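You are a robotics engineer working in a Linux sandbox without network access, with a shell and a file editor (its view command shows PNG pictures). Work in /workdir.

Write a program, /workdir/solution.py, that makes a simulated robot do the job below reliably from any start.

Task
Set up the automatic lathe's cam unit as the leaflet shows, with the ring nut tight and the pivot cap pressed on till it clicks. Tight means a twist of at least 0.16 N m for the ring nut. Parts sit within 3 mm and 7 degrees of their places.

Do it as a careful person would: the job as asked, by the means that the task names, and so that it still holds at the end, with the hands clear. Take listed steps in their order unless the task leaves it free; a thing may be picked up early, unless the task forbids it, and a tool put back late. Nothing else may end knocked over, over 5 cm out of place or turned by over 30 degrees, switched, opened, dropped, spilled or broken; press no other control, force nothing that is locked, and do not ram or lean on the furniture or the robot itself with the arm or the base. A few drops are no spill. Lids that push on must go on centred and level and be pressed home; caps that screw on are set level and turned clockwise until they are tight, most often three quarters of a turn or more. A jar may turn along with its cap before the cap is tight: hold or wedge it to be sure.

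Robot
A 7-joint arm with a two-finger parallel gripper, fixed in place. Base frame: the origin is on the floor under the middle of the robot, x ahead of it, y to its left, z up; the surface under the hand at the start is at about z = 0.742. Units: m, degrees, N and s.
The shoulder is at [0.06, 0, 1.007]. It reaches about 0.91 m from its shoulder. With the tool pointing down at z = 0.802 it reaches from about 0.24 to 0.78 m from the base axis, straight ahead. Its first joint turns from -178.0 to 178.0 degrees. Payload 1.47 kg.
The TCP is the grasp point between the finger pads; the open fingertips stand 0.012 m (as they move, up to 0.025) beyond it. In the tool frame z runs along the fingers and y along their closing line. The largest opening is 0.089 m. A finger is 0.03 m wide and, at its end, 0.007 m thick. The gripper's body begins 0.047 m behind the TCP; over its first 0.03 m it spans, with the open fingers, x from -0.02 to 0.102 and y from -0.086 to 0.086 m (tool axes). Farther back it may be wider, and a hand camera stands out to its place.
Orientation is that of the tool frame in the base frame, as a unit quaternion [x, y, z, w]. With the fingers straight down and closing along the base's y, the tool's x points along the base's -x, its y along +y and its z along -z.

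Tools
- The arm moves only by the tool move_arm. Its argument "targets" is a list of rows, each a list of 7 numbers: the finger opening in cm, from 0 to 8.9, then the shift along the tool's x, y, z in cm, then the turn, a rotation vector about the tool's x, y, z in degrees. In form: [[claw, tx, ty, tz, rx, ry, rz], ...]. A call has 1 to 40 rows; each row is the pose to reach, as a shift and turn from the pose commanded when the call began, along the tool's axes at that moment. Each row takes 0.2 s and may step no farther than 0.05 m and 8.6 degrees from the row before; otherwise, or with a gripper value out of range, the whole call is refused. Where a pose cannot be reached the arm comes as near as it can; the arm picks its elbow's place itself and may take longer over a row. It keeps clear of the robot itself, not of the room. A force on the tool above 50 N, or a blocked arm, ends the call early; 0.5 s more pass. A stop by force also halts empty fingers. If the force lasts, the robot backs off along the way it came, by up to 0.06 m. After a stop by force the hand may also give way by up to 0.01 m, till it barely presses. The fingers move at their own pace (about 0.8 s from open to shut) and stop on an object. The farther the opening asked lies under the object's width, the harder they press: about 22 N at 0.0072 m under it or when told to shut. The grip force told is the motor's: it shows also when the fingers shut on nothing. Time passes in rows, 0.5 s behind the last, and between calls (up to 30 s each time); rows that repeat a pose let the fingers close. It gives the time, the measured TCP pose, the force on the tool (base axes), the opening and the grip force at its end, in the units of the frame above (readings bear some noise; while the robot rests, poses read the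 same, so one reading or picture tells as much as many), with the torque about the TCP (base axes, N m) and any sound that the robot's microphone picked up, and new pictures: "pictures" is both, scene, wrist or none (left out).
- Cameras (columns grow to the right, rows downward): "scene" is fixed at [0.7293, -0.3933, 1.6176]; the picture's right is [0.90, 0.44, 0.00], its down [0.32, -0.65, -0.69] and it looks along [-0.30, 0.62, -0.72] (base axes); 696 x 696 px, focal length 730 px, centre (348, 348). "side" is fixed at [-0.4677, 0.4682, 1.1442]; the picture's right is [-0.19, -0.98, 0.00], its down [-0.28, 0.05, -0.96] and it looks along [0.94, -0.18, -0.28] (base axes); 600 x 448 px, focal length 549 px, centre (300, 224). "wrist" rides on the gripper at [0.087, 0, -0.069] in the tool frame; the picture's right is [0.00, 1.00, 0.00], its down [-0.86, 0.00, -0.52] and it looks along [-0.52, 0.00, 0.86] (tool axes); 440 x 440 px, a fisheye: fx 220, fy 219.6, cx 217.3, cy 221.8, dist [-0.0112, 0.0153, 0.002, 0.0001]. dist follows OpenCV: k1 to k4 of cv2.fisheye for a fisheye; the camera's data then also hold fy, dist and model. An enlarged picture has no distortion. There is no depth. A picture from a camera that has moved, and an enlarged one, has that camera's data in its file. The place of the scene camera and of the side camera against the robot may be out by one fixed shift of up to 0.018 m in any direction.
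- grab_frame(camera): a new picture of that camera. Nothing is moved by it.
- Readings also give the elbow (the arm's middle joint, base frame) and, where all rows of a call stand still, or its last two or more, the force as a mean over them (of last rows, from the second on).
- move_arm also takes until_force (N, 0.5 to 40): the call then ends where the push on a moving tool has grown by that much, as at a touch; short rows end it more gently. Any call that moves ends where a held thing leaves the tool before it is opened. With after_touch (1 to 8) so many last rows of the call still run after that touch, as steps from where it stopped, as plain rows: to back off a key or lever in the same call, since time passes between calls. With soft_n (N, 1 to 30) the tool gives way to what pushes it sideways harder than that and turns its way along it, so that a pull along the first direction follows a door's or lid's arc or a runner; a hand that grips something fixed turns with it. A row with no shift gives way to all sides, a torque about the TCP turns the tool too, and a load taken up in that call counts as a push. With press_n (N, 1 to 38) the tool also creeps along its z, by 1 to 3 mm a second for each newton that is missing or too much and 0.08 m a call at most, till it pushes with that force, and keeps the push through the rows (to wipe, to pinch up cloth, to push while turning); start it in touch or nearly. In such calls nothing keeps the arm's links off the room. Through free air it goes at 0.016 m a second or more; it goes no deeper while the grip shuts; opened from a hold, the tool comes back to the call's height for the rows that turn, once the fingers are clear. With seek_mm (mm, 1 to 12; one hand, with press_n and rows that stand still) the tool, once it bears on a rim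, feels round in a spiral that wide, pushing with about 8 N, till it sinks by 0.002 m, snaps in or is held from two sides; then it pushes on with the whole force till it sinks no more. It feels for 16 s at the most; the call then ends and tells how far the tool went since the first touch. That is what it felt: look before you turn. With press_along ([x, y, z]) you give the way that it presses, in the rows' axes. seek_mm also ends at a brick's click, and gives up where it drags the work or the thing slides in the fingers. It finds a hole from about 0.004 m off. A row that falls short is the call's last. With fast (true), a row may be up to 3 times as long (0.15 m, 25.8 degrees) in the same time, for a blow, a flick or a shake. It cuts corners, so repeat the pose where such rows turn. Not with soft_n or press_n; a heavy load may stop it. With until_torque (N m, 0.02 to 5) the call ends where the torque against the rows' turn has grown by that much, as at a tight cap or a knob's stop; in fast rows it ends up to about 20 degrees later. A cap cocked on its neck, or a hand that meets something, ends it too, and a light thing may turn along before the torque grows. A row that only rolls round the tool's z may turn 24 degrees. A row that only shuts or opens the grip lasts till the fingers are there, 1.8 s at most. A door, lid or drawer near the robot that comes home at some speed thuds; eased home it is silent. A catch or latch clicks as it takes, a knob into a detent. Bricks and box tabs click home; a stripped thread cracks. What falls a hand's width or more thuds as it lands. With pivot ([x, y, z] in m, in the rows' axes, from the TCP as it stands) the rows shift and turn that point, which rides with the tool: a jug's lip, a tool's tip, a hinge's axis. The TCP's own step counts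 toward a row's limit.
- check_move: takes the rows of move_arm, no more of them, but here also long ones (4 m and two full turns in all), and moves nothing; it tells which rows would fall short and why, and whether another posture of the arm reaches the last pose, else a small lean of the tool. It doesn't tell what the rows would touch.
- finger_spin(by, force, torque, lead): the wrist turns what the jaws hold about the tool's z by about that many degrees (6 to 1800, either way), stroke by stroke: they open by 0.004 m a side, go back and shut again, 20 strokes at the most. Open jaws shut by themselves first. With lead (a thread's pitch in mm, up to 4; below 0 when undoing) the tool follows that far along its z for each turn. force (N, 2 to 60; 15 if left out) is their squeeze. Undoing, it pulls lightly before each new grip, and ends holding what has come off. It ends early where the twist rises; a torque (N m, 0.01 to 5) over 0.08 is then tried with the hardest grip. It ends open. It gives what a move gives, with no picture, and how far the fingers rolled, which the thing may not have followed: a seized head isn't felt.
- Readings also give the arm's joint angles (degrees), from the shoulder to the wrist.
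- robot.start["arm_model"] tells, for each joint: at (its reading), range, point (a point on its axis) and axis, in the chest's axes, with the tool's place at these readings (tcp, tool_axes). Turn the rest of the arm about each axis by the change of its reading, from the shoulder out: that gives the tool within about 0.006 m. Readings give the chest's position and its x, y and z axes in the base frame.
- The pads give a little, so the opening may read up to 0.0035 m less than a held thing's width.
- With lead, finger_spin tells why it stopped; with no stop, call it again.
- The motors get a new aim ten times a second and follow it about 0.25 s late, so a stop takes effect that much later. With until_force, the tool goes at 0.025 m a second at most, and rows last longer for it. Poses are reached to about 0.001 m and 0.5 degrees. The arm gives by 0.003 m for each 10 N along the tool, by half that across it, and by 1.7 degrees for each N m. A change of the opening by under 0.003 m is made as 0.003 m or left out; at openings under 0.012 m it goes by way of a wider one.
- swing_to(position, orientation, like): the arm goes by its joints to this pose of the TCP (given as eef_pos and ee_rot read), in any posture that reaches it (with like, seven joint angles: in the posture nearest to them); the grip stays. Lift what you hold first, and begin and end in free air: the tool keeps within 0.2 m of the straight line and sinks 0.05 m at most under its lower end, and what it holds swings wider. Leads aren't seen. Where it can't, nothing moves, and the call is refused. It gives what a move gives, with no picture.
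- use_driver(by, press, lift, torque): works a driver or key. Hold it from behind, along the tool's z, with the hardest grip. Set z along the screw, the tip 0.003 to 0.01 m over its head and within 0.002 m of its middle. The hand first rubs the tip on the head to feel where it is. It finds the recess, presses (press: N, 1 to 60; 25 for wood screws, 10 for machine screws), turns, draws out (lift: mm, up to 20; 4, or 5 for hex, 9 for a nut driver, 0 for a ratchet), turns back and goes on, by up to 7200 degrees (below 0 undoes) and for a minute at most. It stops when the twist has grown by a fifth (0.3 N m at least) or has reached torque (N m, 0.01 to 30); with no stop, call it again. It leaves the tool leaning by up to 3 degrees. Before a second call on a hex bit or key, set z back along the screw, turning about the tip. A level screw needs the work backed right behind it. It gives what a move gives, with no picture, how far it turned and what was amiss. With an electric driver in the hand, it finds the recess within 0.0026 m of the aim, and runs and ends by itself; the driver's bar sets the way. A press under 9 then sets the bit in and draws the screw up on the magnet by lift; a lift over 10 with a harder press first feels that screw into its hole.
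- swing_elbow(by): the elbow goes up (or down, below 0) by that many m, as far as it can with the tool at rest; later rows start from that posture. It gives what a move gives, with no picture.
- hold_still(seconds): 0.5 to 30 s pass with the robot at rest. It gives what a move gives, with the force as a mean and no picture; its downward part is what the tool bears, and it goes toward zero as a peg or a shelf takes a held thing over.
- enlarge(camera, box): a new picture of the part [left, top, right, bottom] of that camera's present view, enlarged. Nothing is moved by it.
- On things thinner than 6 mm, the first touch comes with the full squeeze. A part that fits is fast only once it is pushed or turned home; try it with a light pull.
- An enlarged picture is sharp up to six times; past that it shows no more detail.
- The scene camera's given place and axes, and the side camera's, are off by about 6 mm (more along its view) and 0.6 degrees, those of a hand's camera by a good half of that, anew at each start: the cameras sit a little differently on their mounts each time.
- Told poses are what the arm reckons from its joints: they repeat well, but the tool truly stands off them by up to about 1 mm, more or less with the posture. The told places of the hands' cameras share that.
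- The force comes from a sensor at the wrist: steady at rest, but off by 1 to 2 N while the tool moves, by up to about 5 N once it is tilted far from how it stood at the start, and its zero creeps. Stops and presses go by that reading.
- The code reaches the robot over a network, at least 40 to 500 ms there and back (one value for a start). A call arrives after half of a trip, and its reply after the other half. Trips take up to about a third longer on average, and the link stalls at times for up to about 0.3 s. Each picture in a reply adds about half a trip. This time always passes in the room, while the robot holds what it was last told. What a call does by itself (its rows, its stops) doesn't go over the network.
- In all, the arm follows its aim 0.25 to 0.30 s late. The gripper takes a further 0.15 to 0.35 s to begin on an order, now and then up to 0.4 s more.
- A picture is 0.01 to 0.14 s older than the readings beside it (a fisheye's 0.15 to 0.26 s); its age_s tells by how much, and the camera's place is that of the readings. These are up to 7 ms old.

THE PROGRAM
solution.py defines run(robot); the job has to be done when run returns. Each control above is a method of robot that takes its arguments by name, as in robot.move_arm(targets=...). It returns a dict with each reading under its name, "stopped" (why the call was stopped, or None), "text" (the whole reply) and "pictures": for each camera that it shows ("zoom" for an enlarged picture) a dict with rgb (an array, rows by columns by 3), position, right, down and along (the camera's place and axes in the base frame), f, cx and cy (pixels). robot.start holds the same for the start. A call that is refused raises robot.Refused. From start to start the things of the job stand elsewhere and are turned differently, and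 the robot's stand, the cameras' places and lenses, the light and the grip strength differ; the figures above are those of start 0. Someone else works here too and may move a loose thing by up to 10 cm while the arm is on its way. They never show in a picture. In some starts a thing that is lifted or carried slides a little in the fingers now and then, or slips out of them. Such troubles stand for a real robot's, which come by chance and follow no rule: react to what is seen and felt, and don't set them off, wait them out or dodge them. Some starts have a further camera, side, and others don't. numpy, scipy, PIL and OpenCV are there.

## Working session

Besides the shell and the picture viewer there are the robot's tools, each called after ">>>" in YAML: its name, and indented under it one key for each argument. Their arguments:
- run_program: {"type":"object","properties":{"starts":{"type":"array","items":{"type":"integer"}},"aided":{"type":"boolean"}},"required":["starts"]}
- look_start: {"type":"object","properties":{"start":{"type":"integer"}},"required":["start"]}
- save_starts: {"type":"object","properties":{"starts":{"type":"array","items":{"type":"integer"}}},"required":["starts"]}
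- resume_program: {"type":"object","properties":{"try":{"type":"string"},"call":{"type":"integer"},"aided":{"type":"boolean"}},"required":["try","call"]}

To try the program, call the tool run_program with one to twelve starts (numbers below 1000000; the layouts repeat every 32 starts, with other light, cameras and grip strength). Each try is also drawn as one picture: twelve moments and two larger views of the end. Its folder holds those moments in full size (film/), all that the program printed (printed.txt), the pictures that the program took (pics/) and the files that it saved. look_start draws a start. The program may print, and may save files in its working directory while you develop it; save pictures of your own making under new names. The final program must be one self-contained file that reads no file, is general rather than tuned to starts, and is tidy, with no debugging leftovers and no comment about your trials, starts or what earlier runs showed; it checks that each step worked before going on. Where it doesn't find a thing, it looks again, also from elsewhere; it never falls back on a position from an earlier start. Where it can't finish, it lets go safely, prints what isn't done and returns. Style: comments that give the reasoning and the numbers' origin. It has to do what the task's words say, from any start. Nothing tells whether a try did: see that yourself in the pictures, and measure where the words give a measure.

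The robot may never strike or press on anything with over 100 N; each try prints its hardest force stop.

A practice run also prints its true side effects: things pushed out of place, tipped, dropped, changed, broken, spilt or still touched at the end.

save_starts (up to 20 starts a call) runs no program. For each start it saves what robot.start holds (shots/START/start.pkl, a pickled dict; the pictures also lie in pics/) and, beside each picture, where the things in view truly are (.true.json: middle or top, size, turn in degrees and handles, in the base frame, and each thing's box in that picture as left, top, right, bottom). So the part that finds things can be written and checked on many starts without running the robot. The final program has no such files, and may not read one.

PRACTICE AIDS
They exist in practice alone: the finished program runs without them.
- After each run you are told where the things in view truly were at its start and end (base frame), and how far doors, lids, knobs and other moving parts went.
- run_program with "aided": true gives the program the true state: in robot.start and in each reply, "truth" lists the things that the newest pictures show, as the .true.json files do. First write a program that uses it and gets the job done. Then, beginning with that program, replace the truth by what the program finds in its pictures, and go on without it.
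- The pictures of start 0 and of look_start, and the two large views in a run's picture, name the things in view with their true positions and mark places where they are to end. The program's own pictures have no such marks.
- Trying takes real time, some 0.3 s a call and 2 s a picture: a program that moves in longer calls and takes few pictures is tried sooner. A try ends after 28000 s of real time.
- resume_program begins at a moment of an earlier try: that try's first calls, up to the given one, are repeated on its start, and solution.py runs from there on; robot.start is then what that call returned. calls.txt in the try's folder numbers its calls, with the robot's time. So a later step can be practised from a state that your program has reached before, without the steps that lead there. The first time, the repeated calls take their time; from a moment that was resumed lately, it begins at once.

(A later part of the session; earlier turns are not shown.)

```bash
        arm, scout, seat = self.arm, self.scout, self.unit.seat(rod)
        scout.visits, arm.heard, seen = [], [], None
        # The nut rests 12 over its seat before it is turned, the cap 2 before it is pressed.
        slack = 13.5 if part is NUT else 4.0 if part is CAP else 2.5
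        for _ in range(ATTEMPTS):
            self.at_rod = seen is not None
            try:
                # This puts the elbow up again and starts the aim afresh.
                arm.swing(make_pose(arm.aim[:3] + 10 * UP, arm.aim[3]))
                on = self.sits(part, seen, seat, slack)
                done = on or self.put_on(part, rod, seen, loose_parts)
                if done and part is NUT:
                    self.tighten(seat, seen[2] if on else seat[2] + 11)
                if done and part is CAP:
                    self.press_cap(seat)
                if done:
                    self.let_go()
            except Retry as why:
                print(f"{part.name}: {why}; trying again")
                self.let_go()
                scout.look_around()
                done = False
            seen = scout.pose_on_rod(part, rod) if self.at_rod else None
            if done and self.sits(part, seen, seat, 2.5):
                self.unit.add(part, rod)
                return
        raise Failure(f"the {part.name} won't go on")


def run(robot):
    arm, steps = Arm(robot), list(STEPS)
    job = Job(arm, measure_unit(arm, View(robot.start["pictures"]["scene"])))
    while steps:
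        job.do_step(*steps[0], [part for part, _ in steps])
        steps.pop(0)
E
cat > /tmp/e.py <<'E'
import sys; sys.path.insert(0,'dev')
from ed import sub
sub('src/a_head.py','import dataclass','import dataclass, replace')
sub('src/e_arm.py','OPEN = 89.0\n','CAMERA = np.array([87.0, 0.0, 69.0])\nOPEN = 89.0\n','''    def bearing(self''','''    def has_heard(self, sound):
        return any(sound in line for line in self.heard)

    def bearing(self''','asked 8 or more too narrow','asked 12 too narrow')
sub('src/d_bench.py','''    def free_spots''','''    def clear(self, points):
        """Note that the thing with these points has been taken up."""
        self.taken[self.taken] = apart_from_all(self.points[self.taken], points) > 8
        self.sightings = [s for s in self.sightings if apart(points, s.core).min() > 16]

    def free_spots''')
sub('src/c2_parts.py','''        self.points = np.vstack([self.corners[::3], silhouette(200 * UP, self.pieces, 4)[:, :3]])
''','''        outline = silhouette(200 * UP, self.pieces, 3)[:, :3]
        self.points = np.vstack([self.corners, outline, outline[::4] * [0.3, 0.3, 1], 0 * UP])
''')
E
python3 /tmp/e.py
cat > dev/wrap.py <<'E'


# ======== development logging
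import pickle, traceback, time as _time
np.set_printoptions(precision=2, suppress=True, linewidth=200)
LOG = open('log.txt', 'w'); PICS = []; G = {}
def log(*a): print(*a, file=LOG, flush=True)
def rel(p): u = G['unit']; return (placed(p[:3], inverse(u.pose)) + (u.pose[2] - u.bench) * UP).round()
class Proxy:
    def __init__(s, robot): s.r = robot; s.start = robot.start; s.Refused = robot.Refused; s.n = 0; s.truth = []; s.lost = None
    def __getattr__(s, name):
        f = getattr(s.r, name)
        def call(**k):
            if 'hook' in G: k = G['hook'](name, k)
            out = f(**k); s.n += 1
            if out.get('truth'):
                s.truth = out['truth']
                if s.lost and name == 'grab_frame':
                    why, nm, at = s.lost
                    c = [t for t in s.truth if t['name'].replace('plate ', '') == nm and not any(np.abs(np.array(t['centre']) - o).max() < .004 for o in G.get('old', []))]
                    t = min(c, key=lambda t: apart(1000 * np.array(t['centre']), at), default=None)
                    if t: s.lost = None
                    log(why, nm, 'from', rel(at), *(('to', rel(1000 * np.array(t['centre'])), 'tilt', t['tilt']) if t else ('unseen',)), f'#{s.n}')
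                elif name == 'grab_frame': G['old'] = [np.array(t['centre']) for t in s.truth if t['name'] == 'follower lever'] + G.get('old', [])[:12]
            for cam, p in (out.get('pictures') or {}).items():
                PICS.append(dict(n=s.n, cam=cam, pic=p, hand=G['arm'].pose, gap=G['arm'].gap, truth=out.get('truth')))
            if 'eef_pos' in out and name not in ('enlarge', 'grab_frame'):
                extra = {a: b for a, b in out.items() if a not in ('eef_pos','ee_rot','wrist_force','ft_torque','finger_gap','finger_force','joint angles','time','text','truth','pictures','elbow','chest position','chest axes','mean force') and b is not None and not a.startswith(('joints', 'stopped in'))}
                if 'stopped' in extra: extra['stopped'] = extra['stopped'].replace('the force on the tool changed by as much as was asked', 'FORCE').split('; the commanded')[0]
                if 'left the tool' in extra.get('stopped', ''): s.lost = 'SLIP', G['part'].name, 1000 * np.array(out['eef_pos']) - 30 * UP
                kk = {a: b for a, b in k.items() if a not in ('targets', 'position', 'orientation', 'like', 'seconds')}
                if 'targets' in k: kk['rows'] = len(k['targets'])
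                log(f'   #{s.n} t{out["time"]:.1f} {name[:5]}', kk, 1000 * np.array(out['eef_pos']), 'F', np.array(out.get('mean force', out['wrist_force'])), 'T', np.array(out['ft_torque']), f'gap {1000*out["finger_gap"]:.1f}/{out["finger_force"]:.0f} q3,7 {out["joint angles"][2]:.0f},{out["joint angles"][6]:.0f}', extra or '')
            return out
        return call
def brief(v):
    if isinstance(v, Part): return v.name
    if isinstance(v, Rod): return ''
    if isinstance(v, Grip): return f'G({v.hand.round(1)},{v.width:.1f})'
    if isinstance(v, Sighting): return f'{v.part.name if v.part else "?"}{rel(v.pose)[:2]}'
    if isinstance(v, (tuple, list, set)): return '(' + ' '.join(brief(x) for x in list(v)[:4]) + ')'
    if isinstance(v, np.ndarray): return str(v) if v.size <= 8 else ''
    if isinstance(v, (float, np.floating)): return f'{v:.2f}'
    if isinstance(v, (int, str, bool, np.integer, np.bool_)) or v is None: return str(v)
    if isinstance(v, BenchLook): return ', '.join(map(brief, v.sightings)) + f' pic{len(PICS)-1}'
    return ''
def traced(cls, name, enter):
    f = getattr(cls, name)
    def g(self, *a, **k):
        if name == 'do_step': G['part'] = a[0]
        if enter: log('>', name, *map(brief, a[:enter]))
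        if name == 'let_go' and a: G['robot'].lost = 'TURNED', G['part'].name, G['arm'].aim[:3]
        try: out = f(self, *a, **k)
        except (Retry, Failure) as e:
            if not hasattr(e, 'told'): log('!', name, repr(e), f'#{G["robot"].n}'); e.told = 1
            raise
        if out is not None or name == 'pose_on_rod': log('<', name, brief(out))
        return out
    setattr(cls, name, g)
for _c, _n, _e in [(Job, 'do_step', 1), (Job, 'put_on', 3), (Job, 'approach', 1), (Job, 'thread', 1), (Job, 'set_down', 1), (Job, 'turn_up', 2), (Job, 'tighten', 2), (Job, 'press_cap', 1), (Job, 'pick', 0), (Job, 'held_now', 0), (Job, 'let_go', 0), (Scout, 'look', 0), (Scout, 'find', 0), (Scout, 'examine', 0), (Scout, 'pose_on_rod', 0)]: traced(_c, _n, _e)
def keep(cls, key):
    init = cls.__init__
    def init2(self, *a): G[key] = self; init(self, *a)
    cls.__init__ = init2
keep(Arm, 'arm'); keep(Unit, 'unit'); keep(Job, 'job')
_model = Part.model
def _model2(self, *a): m = _model(self, *a); m.part = self; return m
Part.model = _model2
_refine = refine
def refine(view, model, *a):
    out = _refine(view, model, *a)
    if hasattr(model, 'part'):
        PICS[-1].setdefault('fits', []).append(('fit', model.part.name, out, None)); PICS[-1]['fits'].sort(key=lambda f: f[2][1])
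        who = [f.name for f in traceback.extract_stack() if f.name in ('pose_on_rod', 'pose_between_fingers')]
        if who: log('  fit', who[0][5:], brief(out), f'pic{len(PICS)-1}')
    return out
_move = Arm.move
def _move2(self, *goals, **k):
    ok = _move(self, *goals, **k); log('     err', compose(inverse(goals[-1]), self.pose), ok); return ok
Arm.move = _move2
_run = run
def run(robot):
    G['robot'] = Proxy(robot); t0 = _time.process_time()
    try: _run(G['robot'])
    except Failure as e: print('FAILURE', e)
    except Exception: print(traceback.format_exc()[-600:]); log(traceback.format_exc())
    u = G.get('unit')
    pickle.dump(dict(pics=PICS, unit=u and u.pose, scale=u and u.scale, mount=G['arm'].mount, bench=u and u.bench), open('out.pkl', 'wb'))
    log('UNIT', u and u.pose, u and u.scale, 'cpu', round(_time.process_time() - t0))
E
cat src/*.py dev/wrap.py > solution.py; python3 -m pyflakes solution.py 2>&1 | head; sed -i 's/a=(P.width,P.hold/a=(P.hold/' dev/tune.py
export OMP_NUM_THREADS=1; python3 dev/t4.py '01[345]*' > /tmp/t1.txt & python3 dev/t4.py '017*' | cut -c1-330; wait; cat /tmp/t1.txt
```

```text
python3.13: No module named pyflakes
017_start0 {'looks': 62, 'ok': 178, 'miss': 3, 'unknown': 22} miss pivot c 0 [19]x1; miss worm wh 180 [22, 114]x2 0.13
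017_start11 {'looks': 72, 'ok': 131, 'unknown': 91, 'miss': 6} miss yellow  143 [44]x1; miss blue ca 180 [79, 128]x2; miss ring nu 0 [79, 90]x2; miss followe 0 [137]x1 0.12
017_start13 {'looks': 73, 'ok': 164, 'unknown': 68, 'spur': 1, 'miss': 2, 'wrong': 1} spur None -60 -260 [72]x1; miss red cam 0 [103, 133]x2; wrong lever s 2 [139]x1 0.13
017_start2 {'looks': 24, 'ok': 57, 'unknown': 11, 'miss': 2} miss blue ca 180 [45]x1; miss yellow  170 [48]x1 0.13
017_start4 {'looks': 71, 'ok': 148, 'miss': 3, 'unknown': 120, 'spur': 1} miss pivot c 0 [15]x1; miss worm wh 0 [100]x1; spur None 140 -200 [100]x1; miss ring nu 90 [115]x1 0.14
017_start5 {'looks': 28, 'ok': 73, 'unknown': 9}  0.14
017_start7 {'looks': 65, 'ok': 144, 'miss': 22, 'unknown': 78, 'spur': 2, 'wrong': 17} miss lever s 0 [7]x1; miss red cam 167 [32]x1; miss red cam 180 [43, 58, 96]x9; miss yellow  180 [43, 133]x2; spur None 180 -260 [54]x1; wrong lever s 90 [69, 71, 73]x17; miss worm wh 180 [82, 88, 96]x6; miss lever s 90 [96]x1; miss ring nu 15
017_start9 {'looks': 105, 'ok': 270, 'unknown': 86, 'spur': 7, 'miss': 8, 'wrong': 8} spur None -100 -260 [77]x1; spur pivot c 140 220 [109]x1; spur None 160 220 [109]x1; spur None 100 260 [109]x1; miss worm wh 0 [116]x1; miss followe 154 [121, 125, 138]x7; spur None -60 -40 [127, 133, 140]x3; wrong followe 154 [160]x1; wrong pi
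013_start0 {'looks': 41, 'ok': 65}  0.12
013_start10 {'looks': 17, 'ok': 35}  0.13
013_start5 {'looks': 18, 'ok': 36}  0.12
013_start9 {'looks': 16, 'ok': 28}  0.12
014_start0 {'looks': 26, 'ok': 34}  0.12
014_start1 {'looks': 20, 'ok': 32}  0.12
014_start2 {'looks': 16, 'ok': 38}  0.12
014_start3 {'looks': 27, 'ok': 57, 'unknown': 1, 'miss': 1} miss blue ca 0 [49]x1 0.12
014_start6 {'looks': 25, 'ok': 39, 'unknown': 1, 'spur': 1} spur None 240 200 [51]x1 0.12
014_start7 {'looks': 16, 'ok': 36, 'miss': 1} miss lever s 0 [7]x1 0.13
015_start1 {'looks': 23, 'ok': 37}  0.12
015_start11 {'looks': 20, 'ok': 42}  0.12
015_start12 {'looks': 20, 'ok': 46, 'unknown': 3}  0.13
015_start14 {'looks': 27, 'ok': 58}  0.13
015_start15 {'looks': 26, 'ok': 39, 'unknown': 5}  0.12
015_start3 {'looks': 25, 'ok': 68}  0.12
015_start8 {'looks': 42, 'ok': 56}  0.11
```

```bash
cd /workdir && wc -l src/*.py dev/wrap.py && cat src/a_head.py src/b_view.py
```

```text
   99 src/a_head.py
  148 src/b_view.py
  166 src/c2_parts.py
   97 src/c3_unit.py
  252 src/d_bench.py
  200 src/e_arm.py
  189 src/f_scout.py
  455 src/g_job.py
   89 dev/wrap.py
 1695 total
"""Set up the automatic lathe's cam unit as its leaflet shows.

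The leaflet's order: worm wheel, red, yellow and blue cam onto the flatted shaft (white
marks over the plate's white line), ring nut, spacer onto the pivot post, three levers
(roller at the cams, fork round the guide pin), pivot cap.

Everything is found with the hand camera. Colour blobs on the bench tell roughly where
the parts lie; wire models fitted to edges in enlarged pictures tell it to a few tenths
of a millimetre, on the bench, in the fingers and once more when they are seated.

Lengths are in mm, angles in degrees, forces in N. A pose is x, y, z, turn about the
vertical, and two small tilts (about the base frame's x and y).
"""
from dataclasses import dataclass, replace

import cv2
import numpy as np
from scipy.ndimage import distance_transform_edt, gaussian_filter1d
from scipy.optimize import least_squares
from scipy.spatial import cKDTree
from scipy.spatial.transform import Rotation

UP = np.array([0.0, 0.0, 1.0])
BENCH_GUESS = 742.0     # the task's figure, good to 10 mm; used only until it is measured


class Failure(Exception):
    """The job can't go on."""


class Retry(Exception):
    """This attempt at a part has failed, but a fresh one may work."""


# ---------------------------------------------------------------- geometry

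def wrap(angle):
    return (angle + 180.0) % 360.0 - 180.0


def heading(v):
    return float(np.degrees(np.arctan2(v[1], v[0])))


def toward(angle):
    return np.array([np.cos(np.radians(angle)), np.sin(np.radians(angle)), 0.0])


def apart(a, b):
    """The distance between points or poses as seen from above."""
    return np.linalg.norm(a[..., :2] - b[..., :2], axis=-1)


def apart_from_all(points, others):
    """Each point's distance from the nearest of the others, as seen from above."""
    return cKDTree(others[:, :2]).query(points[:, :2])[0]


def turn(rotvec):
    return cv2.Rodrigues(np.radians(np.asarray(rotvec, float)))[0]


def rotvec_of(matrix):
    return Rotation.from_matrix(matrix).as_rotvec(degrees=True)


def make_pose(position, yaw, pitch=0.0, roll=0.0):
    return np.array([*position, yaw, pitch, roll], float)


def axes_of(pose):
    return turn([0, 0, pose[3]]) @ turn([0, pose[4], 0]) @ turn([pose[5], 0, 0])


def pose_from(position, axes):
    return make_pose(position, *Rotation.from_matrix(axes).as_euler("ZYX", degrees=True))


def placed(points, pose, scale=1.0):
    return scale * np.asarray(points, float) @ axes_of(pose).T + pose[:3]


def compose(frame, pose):
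    """A pose that is given in a frame, as seen from outside that frame."""
    return pose_from(placed(pose[:3], frame), axes_of(frame) @ axes_of(pose))


def inverse(pose):
    return pose_from(-pose[:3] @ axes_of(pose), axes_of(pose).T)


def moved(pose, shift=(0, 0, 0), yaw=0.0):
    return pose + make_pose(shift, yaw)


def at_height(pose, z):
    return moved(pose, (z - pose[2]) * UP)


# ---------------------------------------------------------------- pictures

class View:
    """A picture with its camera. `mount` (3 shifts, 3 turns) corrects the told place."""

    def __init__(self, picture, mount=np.zeros(6)):
        self.picture = picture
        self.rgb = picture["rgb"].astype(np.float32)
        self.size = np.array(self.rgb.shape[1::-1])
        told = np.column_stack([picture[k] for k in ("right", "down", "along")])
        self.told_axes = Rotation.from_matrix(told).as_matrix()
        self.focal = np.array([picture["f"], picture.get("fy", picture["f"])])
        # The told centre counts from the first pixel's corner, arrays from its middle.
        self.centre = np.array([picture["cx"], picture["cy"]]) - 0.5
        self.set_mount(mount)

    def set_mount(self, mount):
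        self.eye = 1000 * np.asarray(self.picture["position"]) + self.told_axes @ mount[:3]
        self.axes = self.told_axes @ turn(mount[3:])

    def project(self, points):
        p = (points - self.eye) @ self.axes
        if self.picture.get("model") == "fisheye":
            r = np.maximum(np.hypot(p[..., 0], p[..., 1]), 1e-9)
            angle = np.arctan2(r, p[..., 2])
            gain = angle * np.polyval([*self.picture["dist"][::-1], 1], angle ** 2) / r
        else:
            gain = 1 / np.maximum(p[..., 2], 1e-9)
        return p[..., :2] * gain[..., None] * self.focal + self.centre

    def shows(self, pixels, margin=3):
        return np.all((pixels > margin) & (pixels < self.size - 1 - margin), axis=-1)

    def sample(self, pixels, image=None):
        return cv2.remap(self.rgb if image is None else image, pixels.astype(np.float32), None,
                         cv2.INTER_CUBIC, borderMode=cv2.BORDER_REPLICATE)

    def pixels_per_mm(self, point):
        return self.focal[0] / ((point[:3] - self.eye) @ self.axes[:, 2])


# A wire model is an array with a row for each edge point: the point, a second point a
# little farther along the edge, and a sign: +1 or -1 where the left side (seen from
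# above) is known to be the brighter or the darker one, 0 for any change of colour.

def line(a, b, count, sign=0):
    a, b = np.array(a, float), np.array(b, float)
    points = a + np.outer(np.arange(1, count + 1) / (count + 1), b - a)
    ahead = points + 0.1 * (b - a) / np.linalg.norm(b - a)
    return np.column_stack([points, ahead, np.full(count, sign)])


def arc(centre, radius, count, start=0.0, end=360.0, sign=0):
    t = np.radians(start + (end - start) * (np.arange(count) + 0.5) / count)
    points, ahead = (centre + radius * np.column_stack([np.cos(a), np.sin(a), 0 * a])
                     for a in (t, t + 0.01))
    return np.column_stack([points, ahead, np.full(count, sign)])


def white_patch(x0, x1, y0, y1, counts):
    corners = [(x0, y0, 0), (x1, y0, 0), (x1, y1, 0), (x0, y1, 0), (x0, y0, 0)]
    return np.vstack([line(a, b, n, 1) for a, b, n in zip(corners, corners[1:], counts)])


def drawn(view, wires, pose, scale):
    """The pixels of a wire model's points, and the normals there (to the edges' left)."""
    pixels = view.project(placed(wires[:, :3], pose, scale))
    along = view.project(placed(wires[:, 3:6], pose, scale)) - pixels
    along /= np.linalg.norm(along, axis=1, keepdims=True)
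    return pixels, np.column_stack([along[:, 1], -along[:, 0]])


def contrast(slope, level, sign):
    """Edge strength from colour slopes, relative to the brightness so that edges on black
    parts count too; the 30 grey levels keep their grain from counting."""
    grey = slope.mean(-1)
    # Hue weighs threefold: sheen can make a black part as bright as the bench, but not green.
    strength = np.where(sign != 0, grey * sign, np.hypot(grey, 3 * slope.std(-1)))
    return strength / (level.mean(-1) + 30)


def find_edges(view, wires, pose, scale, reach):
    """The best edge within `reach` pixels across each wire point: pixel, normal, strength."""
    pixels, normals = drawn(view, wires, pose, scale)
    steps = np.arange(-reach - 3, reach + 3.01, 0.25)
    across = pixels[:, None] + normals[:, None] * steps[:, None]
    along = normals[:, None, ::-1] * [1, -1]
    level = np.mean([view.sample(across + k * along) for k in (-2, -1, 0, 1, 2)], axis=0)
    slope = 4 * gaussian_filter1d(level, 3.0, axis=1, order=1)
    strength = contrast(slope, level.mean(1, keepdims=True), wires[:, 6:])
    before, here, after = strength[:, :-2], strength[:, 1:-1], strength[:, 2:]
    steps = steps[1:-1]
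    peaks = (here >= before) & (here > after) & (np.abs(steps) <= reach)
    best = np.argmax(np.where(peaks, here * np.exp(-(steps / reach) ** 2), -1), axis=1)
    a, b, c = (v[np.arange(len(best)), best] for v in (before, here, after))
    found = peaks.any(1) & view.shows(pixels)
    offset = steps[best] + 0.125 * (a - c) / np.minimum(a - 2 * b + c, -1e-9)
    return pixels + normals * np.where(found, offset, 0)[:, None], normals, np.where(found, b, 0)


def edge_errors(view, wires, pose, scale, edges):
    """Pixel distances of the wires from their edges; faint edges (grain) weigh nothing."""
    pixels, normals, strength = edges
    miss = ((view.project(placed(wires[:, :3], pose, scale)) - pixels) * normals).sum(1)
    return miss * np.clip((strength - 0.01) / 0.04, 0, 1)


def search(view, model, poses, scale, radius, step=0.8):
    """Of these poses, each shifted up to `radius` sideways, the one most on edges."""
    blur = max(0.5 * step * view.pixels_per_mm(poses[0]), 1.0)
    level = cv2.GaussianBlur(view.rgb, (0, 0), blur)
    slope_v, slope_u = (blur * g for g in np.gradient(level, axis=(0, 1)))
    ticks = step * np.arange(-round(radius / step), round(radius / step) + 1)
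    shifts = np.array([(x, y, 0) for x in ticks for y in ticks if np.hypot(x, y) <= radius])
    best_score, best_pose = -np.inf, None
    for pose in poses:
        wires = model(view, pose)
        normals = drawn(view, wires, pose, scale)[1]
        pixels = view.project(placed(wires[:, :3], pose, scale) + shifts[:, None])
        u, v = np.moveaxis(np.clip(np.rint(pixels), 0, view.size - 1).astype(int), -1, 0)
        slope = slope_u[v, u] * normals[:, :1] + slope_v[v, u] * normals[:, 1:]
        # Saturating makes many fair edges beat a few glaring ones.
        votes = np.tanh(contrast(slope, level[v, u], wires[:, 6]) / 0.08)
        scores = (votes * view.shows(pixels)).mean(1)
        if scores.max() > best_score:
            best_score, best_pose = scores.max(), pose + [*shifts[scores.argmax()], 0, 0, 0]
    return best_pose


def refine(view, model, pose, scale, doubt):
    """Pull a pose onto the picture's edges. `doubt` is how far each of its six figures may
    be off. Gives the pose and the share of the wires that then lie on an edge."""
    prior, per_mm = pose, view.pixels_per_mm(pose)
    for reach in np.maximum(per_mm * np.array([1.5, 1.0, 0.6, 0.4]), 1.5):
        wires = model(view, pose)
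        edges = find_edges(view, wires, pose, scale, reach)

        def errors(change):
            miss = edge_errors(view, wires, prior + change * doubt, scale, edges) / (reach / 3)
            return np.concatenate([miss / np.sqrt(1 + miss ** 2), change / 2])

        pose = prior + least_squares(errors, (pose - prior) / doubt, method="lm",
                                     xtol=1e-4, ftol=1e-4).x * doubt
    pixels, _, strength = find_edges(view, wires, pose, scale, reach)
    miss = np.linalg.norm(pixels - drawn(view, wires, pose, scale)[0], axis=1)
    return pose, float(np.mean((strength > 0.02) & (miss < 0.7 * reach)))
```

```bash
cd /workdir && cat src/c2_parts.py src/c3_unit.py
```

```text
# ---------------------------------------------------------------- the parts

# A part is a few convex pieces, each given by its corners, and the wires that show on its
# upper and its lower faces. Its frame has its origin under its bore; seated, its axes are
# those of the unit.

def lathe(*profile, x=0.0):
    """A round piece with this profile of (radius, height)."""
    return np.vstack([arc([x, 0, z], radius, 48)[:, :3] for radius, z in profile])


def drum(radius, low, high, chamfer=0.0, x=0.0):
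    return lathe((radius - chamfer, low), (radius, low + chamfer),
                 (radius, high - chamfer), (radius - chamfer, high), x=x)


def block(xs, ys, zs):
    return np.array([(x, y, z) for x in xs for y in ys for z in zs], float)


def cam_pieces(*lobes):
    """Hub, base circle and lobes; a lobe's radius runs evenly between its (angle, radius)."""
    pieces = [drum(15.3, 5.0, 15.0, 0.2), drum(20.4, 0, 5.6)]
    for angles, radii in (zip(*lobe) for lobe in lobes):
        steps = np.union1d(angles, np.arange(angles[0], angles[-1], 6))
        pieces.append(np.array([np.interp(a, angles, radii) * toward(a) + z * UP
                                for a in steps for z in (0, 5.6)]))
    return pieces


def keyed_bore(z):
    return np.vstack([arc(z * UP, 9.65, 36, -42, 222), line((-6.2, -6.9, z), (6.2, -6.9, z), 12)])


def keyed_top(z):
    """A keyed hub's rim, its D-shaped bore, and the white mark on the flat's side. The mark
    has no sign, as shining brass can be brighter than it."""
    mark = [line((x, -15.0, z), (x, -7.4, z), 10) for x in (-1.0, 1.0)]
    return np.vstack([arc(z * UP, 15.3, 48), keyed_bore(z), *mark])


def silhouette(eye, pieces, spacing):
    """Wires along the outline that convex pieces make together, as seen from `eye`."""
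    axes = np.linalg.svd(eye[None])[2].T        # the first one lies along the line of sight
    hulls = []
    for corners in pieces:
        seen = (corners - eye) @ axes
        flat = np.float32(np.linalg.norm(eye) * seen[:, 1:] / seen[:, :1])
        order = cv2.convexHull(flat, returnPoints=False)[:, 0]
        hulls.append(np.hstack([flat, corners])[np.append(order, order[0])])
    wires = []
    for hull in hulls:
        run = np.append(0, np.cumsum(apart(hull[1:], hull[:-1])))
        stops = np.arange(spacing / 2, run[-1] - 0.1, spacing)
        here, ahead = (np.column_stack([np.interp(stops + lead, run, c) for c in hull.T])
                       for lead in (0, 0.1))
        outer = np.ones(len(stops), bool)
        for other in (h for h in hulls if h is not hull):
            inward = np.diff(other[:, 1::-1], axis=0) * [-1, 1]
            outer &= np.any(here[:, :2] @ inward.T < (other[1:, :2] * inward).sum(1), axis=1)
        wires.append(np.column_stack([here[:, 2:], ahead[:, 2:], 0 * stops])[outer])
    return np.vstack(wires)


@dataclass(eq=False)
class Part:
    name: str
    pieces: list
    top: np.ndarray
    underside: np.ndarray
    hold: float         # the fingertips' height over its foot: clear of disc or bench
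    rests: tuple        # pitch and roll of the ways it can lie on the bench, upright first
    round: bool = False

    def __post_init__(self):
        self.corners = np.vstack(self.pieces)
        self.height = self.corners[:, 2].max()
        self.span = np.hypot(*self.corners[:, :2].T).max()
        outline = silhouette(200 * UP, self.pieces, 3)[:, :3]
        self.points = np.vstack([self.corners, outline, outline[::4] * [0.3, 0.3, 1], 0 * UP])

    def model(self, scale, hidden=None):
        """The wire model as search() and refine() want it. `hidden` may tell which of its
        points, in the base frame, are covered by something else."""
        def wires(view, pose):
            eye = (view.eye - pose[:3]) @ axes_of(pose) / scale
            # A face that is seen at under 15 degrees shows too little.
            faces = [face for face, up in ((self.top, 1), (self.underside, -1))
                     if up * (eye[2] - face[0, 2]) > 0.26 * np.linalg.norm(eye)]
            found = np.vstack([silhouette(eye, self.pieces, np.sqrt(self.span) / 3), *faces])
            return found[~hidden(placed(found[:, :3], pose, scale))] if hidden else found
        return wires

    def resting(self, point, scale, *angles):
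        """Its pose with these angles, its middle over the point and its lowest corner as
        high as the point."""
        pose = make_pose(0 * UP, *angles)
        middle = placed(self.height / 2 * UP, pose, scale)
        return moved(pose, point[:3] - [*middle[:2], placed(self.corners, pose, scale)[:, 2].min()])


FACES = ((0, 0), (0, 180))
FACES_AND_SIDE = (*FACES, (0, 90))
WHEEL = Part("worm wheel", [drum(15.3, 8.0, 16.6, 0.2), drum(25.6, 0, 8.1)],
             keyed_top(16.4), keyed_bore(0), 9.8, FACES)
RED, YELLOW, BLUE = (
    Part(name, cam_pieces(*lobes), keyed_top(14.8), keyed_bore(0), 7.0, FACES)
    for name, *lobes in (
        ("red cam", [(20, 20.4), (165, 35.9), (181, 20.4)]),
        ("yellow cam", [(5, 20.4), (50, 32.4), (125, 32.4), (170, 20.4)]),
        ("blue cam", [(-5, 20.4), (28, 32.5), (34, 32.5), (85, 22.3)],
         [(100, 22.3), (152, 32.6), (157, 32.6), (196, 20.4)])))
NUT = Part("ring nut", [drum(14.9, 4.1, 15.0, 0.6), drum(9.3, 0, 5.0, 0.5)],
           arc(14.4 * UP, 5.85, 20, sign=-1),
           np.vstack([arc(0.3 * UP, 9.1, 20), arc(1.0 * UP, 5.85, 20, sign=1)]),
           4.0, FACES_AND_SIDE, round=True)
SPACER = Part("lever spacer", [drum(9.65, 0, 16.6, 0.5)],
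              arc(15.9 * UP, 4.85, 20, sign=-1), arc(0.7 * UP, 4.85, 20, sign=1),
              6.0, ((0, 0), (0, 90)), round=True)
CAP = Part("pivot cap", [lathe((8.4, 0), (8.8, 0.4), (8.8, 14.8), (5.6, 17.5))],
           arc(17.5 * UP, 5.6, 12), arc(0 * UP, 5.25, 20, sign=1),
           3.5, FACES_AND_SIDE, round=True)
# Hub, roller, arm, fork and its tines. On its back a lever may dip by 10 at the roller.
LEVER = Part("follower lever",
             [drum(9.7, 0, 15.0, 0.6), drum(8.3, 0.9, 5.3, 0.5, x=-50.0),
              block((-46, 0), (-5.5, 5.5), (0.4, 5.2)), block((0, 30.4), (-6.8, 6.8), (0.4, 5.2)),
              *(block((29, 43.4), (3.25 * side, 6.9 * side), (0.4, 5.2)) for side in (1, -1))],
             np.vstack([arc(14.0 * UP, 4.85, 16, sign=-1), arc([-50.0, 0, 7.1], 2.75, 10)]),
             arc(1.0 * UP, 4.85, 16, sign=1),
             3.5, (*FACES_AND_SIDE, (0, -90), (-10, 180)))


# How far the six figures of a pose may be off: lying on a known level, and anyhow.
LYING = np.array([5, 5, 0.02, 10, 0.05, 0.05])
LOOSE = np.array([3, 3, 3, 5, 3, 3])


def best_fit(fits):
    return max(fits, key=lambda fit: fit[1])


def fit_near(view, model, guesses, scale, radius, doubt):
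    """The best pose within `radius` of one of the guesses, and its share of seen edges."""
    if len(guesses) * radius ** 2 > 600:
        rough = search(view, model, guesses, scale, radius, step=1.6)
        guesses, radius = [moved(rough, yaw=a) for a in (0, -1.5, 1.5, -3, 3)], 2.4
    return refine(view, model, search(view, model, guesses, scale, radius), scale, doubt)


def fit_resting(view, part, near, scale, radius):
    """The pose and share of a part near that pose on the bench, whichever way it lies."""
    fits = []
    for pitch, roll in part.rests:
        # Yaws that look alike are fitted apart, as only the fine fit can tell between them.
        if part is LEVER:
            groups = [near[3] + end + np.arange(-9, 10, 3) for end in (0, 180)]
        elif part.round and roll != 90:
            groups = [[0]]
        else:
            groups = np.split(np.arange(0, 360, 6), 6 if part.round else 2)
        for yaws in groups:
            guesses = [part.resting(near, scale, yaw, pitch, roll) for yaw in yaws]
            fits.append(fit_near(view, part.model(scale), guesses, scale, radius, LYING))
    return best_fit(fits)


# ---------------------------------------------------------------- the unit

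# The kit's dimensions were measured by triangulation in hand camera pictures. They all
# share one scale factor, which is measured anew from the plate's label and line.
# The unit's frame: origin on the plate's top at the shaft, x along the levers toward the
# guide pin; the white line runs along -y.
PLATE_X, PLATE_Y, PLATE_THICKNESS = (-55.5, 129.5), (-62.5, 43.0), 15.3
BOLTS = [(x, y, 0) for x in (-43.5, 117.5) for y in (-49.5, 30.5)]
COLLAR = 3.0            # the height of the collars on which the two stacks rest
LABEL, WHITE_LINE = (27.72, 92.64, -60.8, -46.82), (-1.0, 1.0, -52.0, -20.0)
LABEL_MIDDLE = np.array([60.2, -53.8, 0.0])
MARKINGS_MIDDLE = np.array([45.0, -42.0, 0.0])
MARKINGS = np.vstack([white_patch(*LABEL, (24, 10, 24, 10)),
                      white_patch(*WHITE_LINE, (1, 14, 0, 14))])


@dataclass(frozen=True)
class Rod:
    tip: tuple
    radius: float
    collar_radius: float


SHAFT = Rod((0.0, 0.0, 79.5), 9.4, 19.0)
POST = Rod((50.0, -29.8, 75.5), 4.7, 12.0)
PIN = Rod((85.1, -29.8, 60.5), 2.7, 2.7)


class Unit:
    """The plate with all that stands on it, in the base frame."""

    def __init__(self, pose, scale):
        self.pose, self.scale = pose, scale
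        self.bench = pose[2] - PLATE_THICKNESS * scale
        self.stacks = {SHAFT: [], POST: [], PIN: []}
        self.markings = [self.place(block(m[:2], m[2:], [0])) for m in (LABEL, WHITE_LINE)]
        self.pieces = [self.place(drum(8, 0, 6) + at) for at in BOLTS]
        # Points to keep the hand away from, by the rod that they belong to.
        plate = block(np.linspace(*PLATE_X, 38), np.linspace(*PLATE_Y, 22), [0])
        self.points = {None: [self.place(plate), *(bolt[::8] for bolt in self.pieces)]}
        for rod in self.stacks:
            foot, height = np.array([*rod.tip[:2], 0]), rod.tip[2]
            self.pieces += [self.place(foot + drum(rod.radius, 0, height)),
                            self.place(foot + drum(rod.collar_radius, 0, COLLAR))]
            self.points[rod] = [self.place(arc(foot + z * UP, rod.radius, 12)[:, :3])
                                for z in np.linspace(0, height, 12)]

    def place(self, points):
        return placed(points, self.pose, self.scale)

    def over_plate(self, points):
        x, y, _ = np.moveaxis(placed(points, inverse(self.pose)) / self.scale, -1, 0)
        return (PLATE_X[0] < x) & (x < PLATE_X[1]) & (PLATE_Y[0] < y) & (y < PLATE_Y[1])

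    def seat(self, rod):
        """The pose of the next part on a rod."""
        z = COLLAR + sum(part.height for part in self.stacks[rod])
        return make_pose(self.place((*rod.tip[:2], z)), self.pose[3])

    def add(self, part, rod):
        self.pieces += [placed(piece, self.seat(rod), self.scale) for piece in part.pieces]
        self.points[rod].append(placed(part.points, self.seat(rod), self.scale))
        self.stacks[rod].append(part)


def markings(view, pose):
    return MARKINGS


def fit_markings(view, pose, scale, radius):
    """The plate's pose by one picture; a loose height stands in for the unknown scale."""
    pose = search(view, markings, [pose + [0, 0, 0, a, 0, 0] for a in (-2, 0, 2)], scale, radius)
    for _ in range(2):
        pose, share = refine(view, markings, pose, scale, np.array([15, 15, 20, 3, 0.4, 0.4]))
    return pose, share


def calibrate(sightings, scale):
    """The plate's pose, the kit's scale and the camera's mount error that together explain
    several sightings (view, pose at this scale), with the median miss in pixels."""
    edges = [find_edges(view, MARKINGS, pose, scale, 2.0) for view, pose in sightings]
    # The task gives the mount error as about 3.5 mm and 0.35 degrees. The told tool
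    # positions scatter by some 0.15 mm between postures, so each view may shift that much.
    doubt = np.array([3.5] * 3 + [0.35] * 3 + [0.15] * 3 * len(sightings))

    def misses(x):
        for (view, _), found, shift in zip(sightings, edges, x[11:].reshape(-1, 3)):
            view.set_mount(x[5:11])
            yield edge_errors(view, MARKINGS, make_pose(x[:3] + shift, x[3]), x[4], found)

    x = np.concatenate([sightings[-1][1][:4], [scale], 0 * doubt])
    for loss in ("linear", "soft_l1"):
        x = least_squares(lambda x: np.concatenate([*misses(x), 0.4 * x[5:] / doubt]), x,
                          loss=loss, f_scale=0.5, x_scale="jac").x
    return make_pose(x[:3], x[3]), x[4], x[5:11], np.median(np.abs([*misses(x)]))
```

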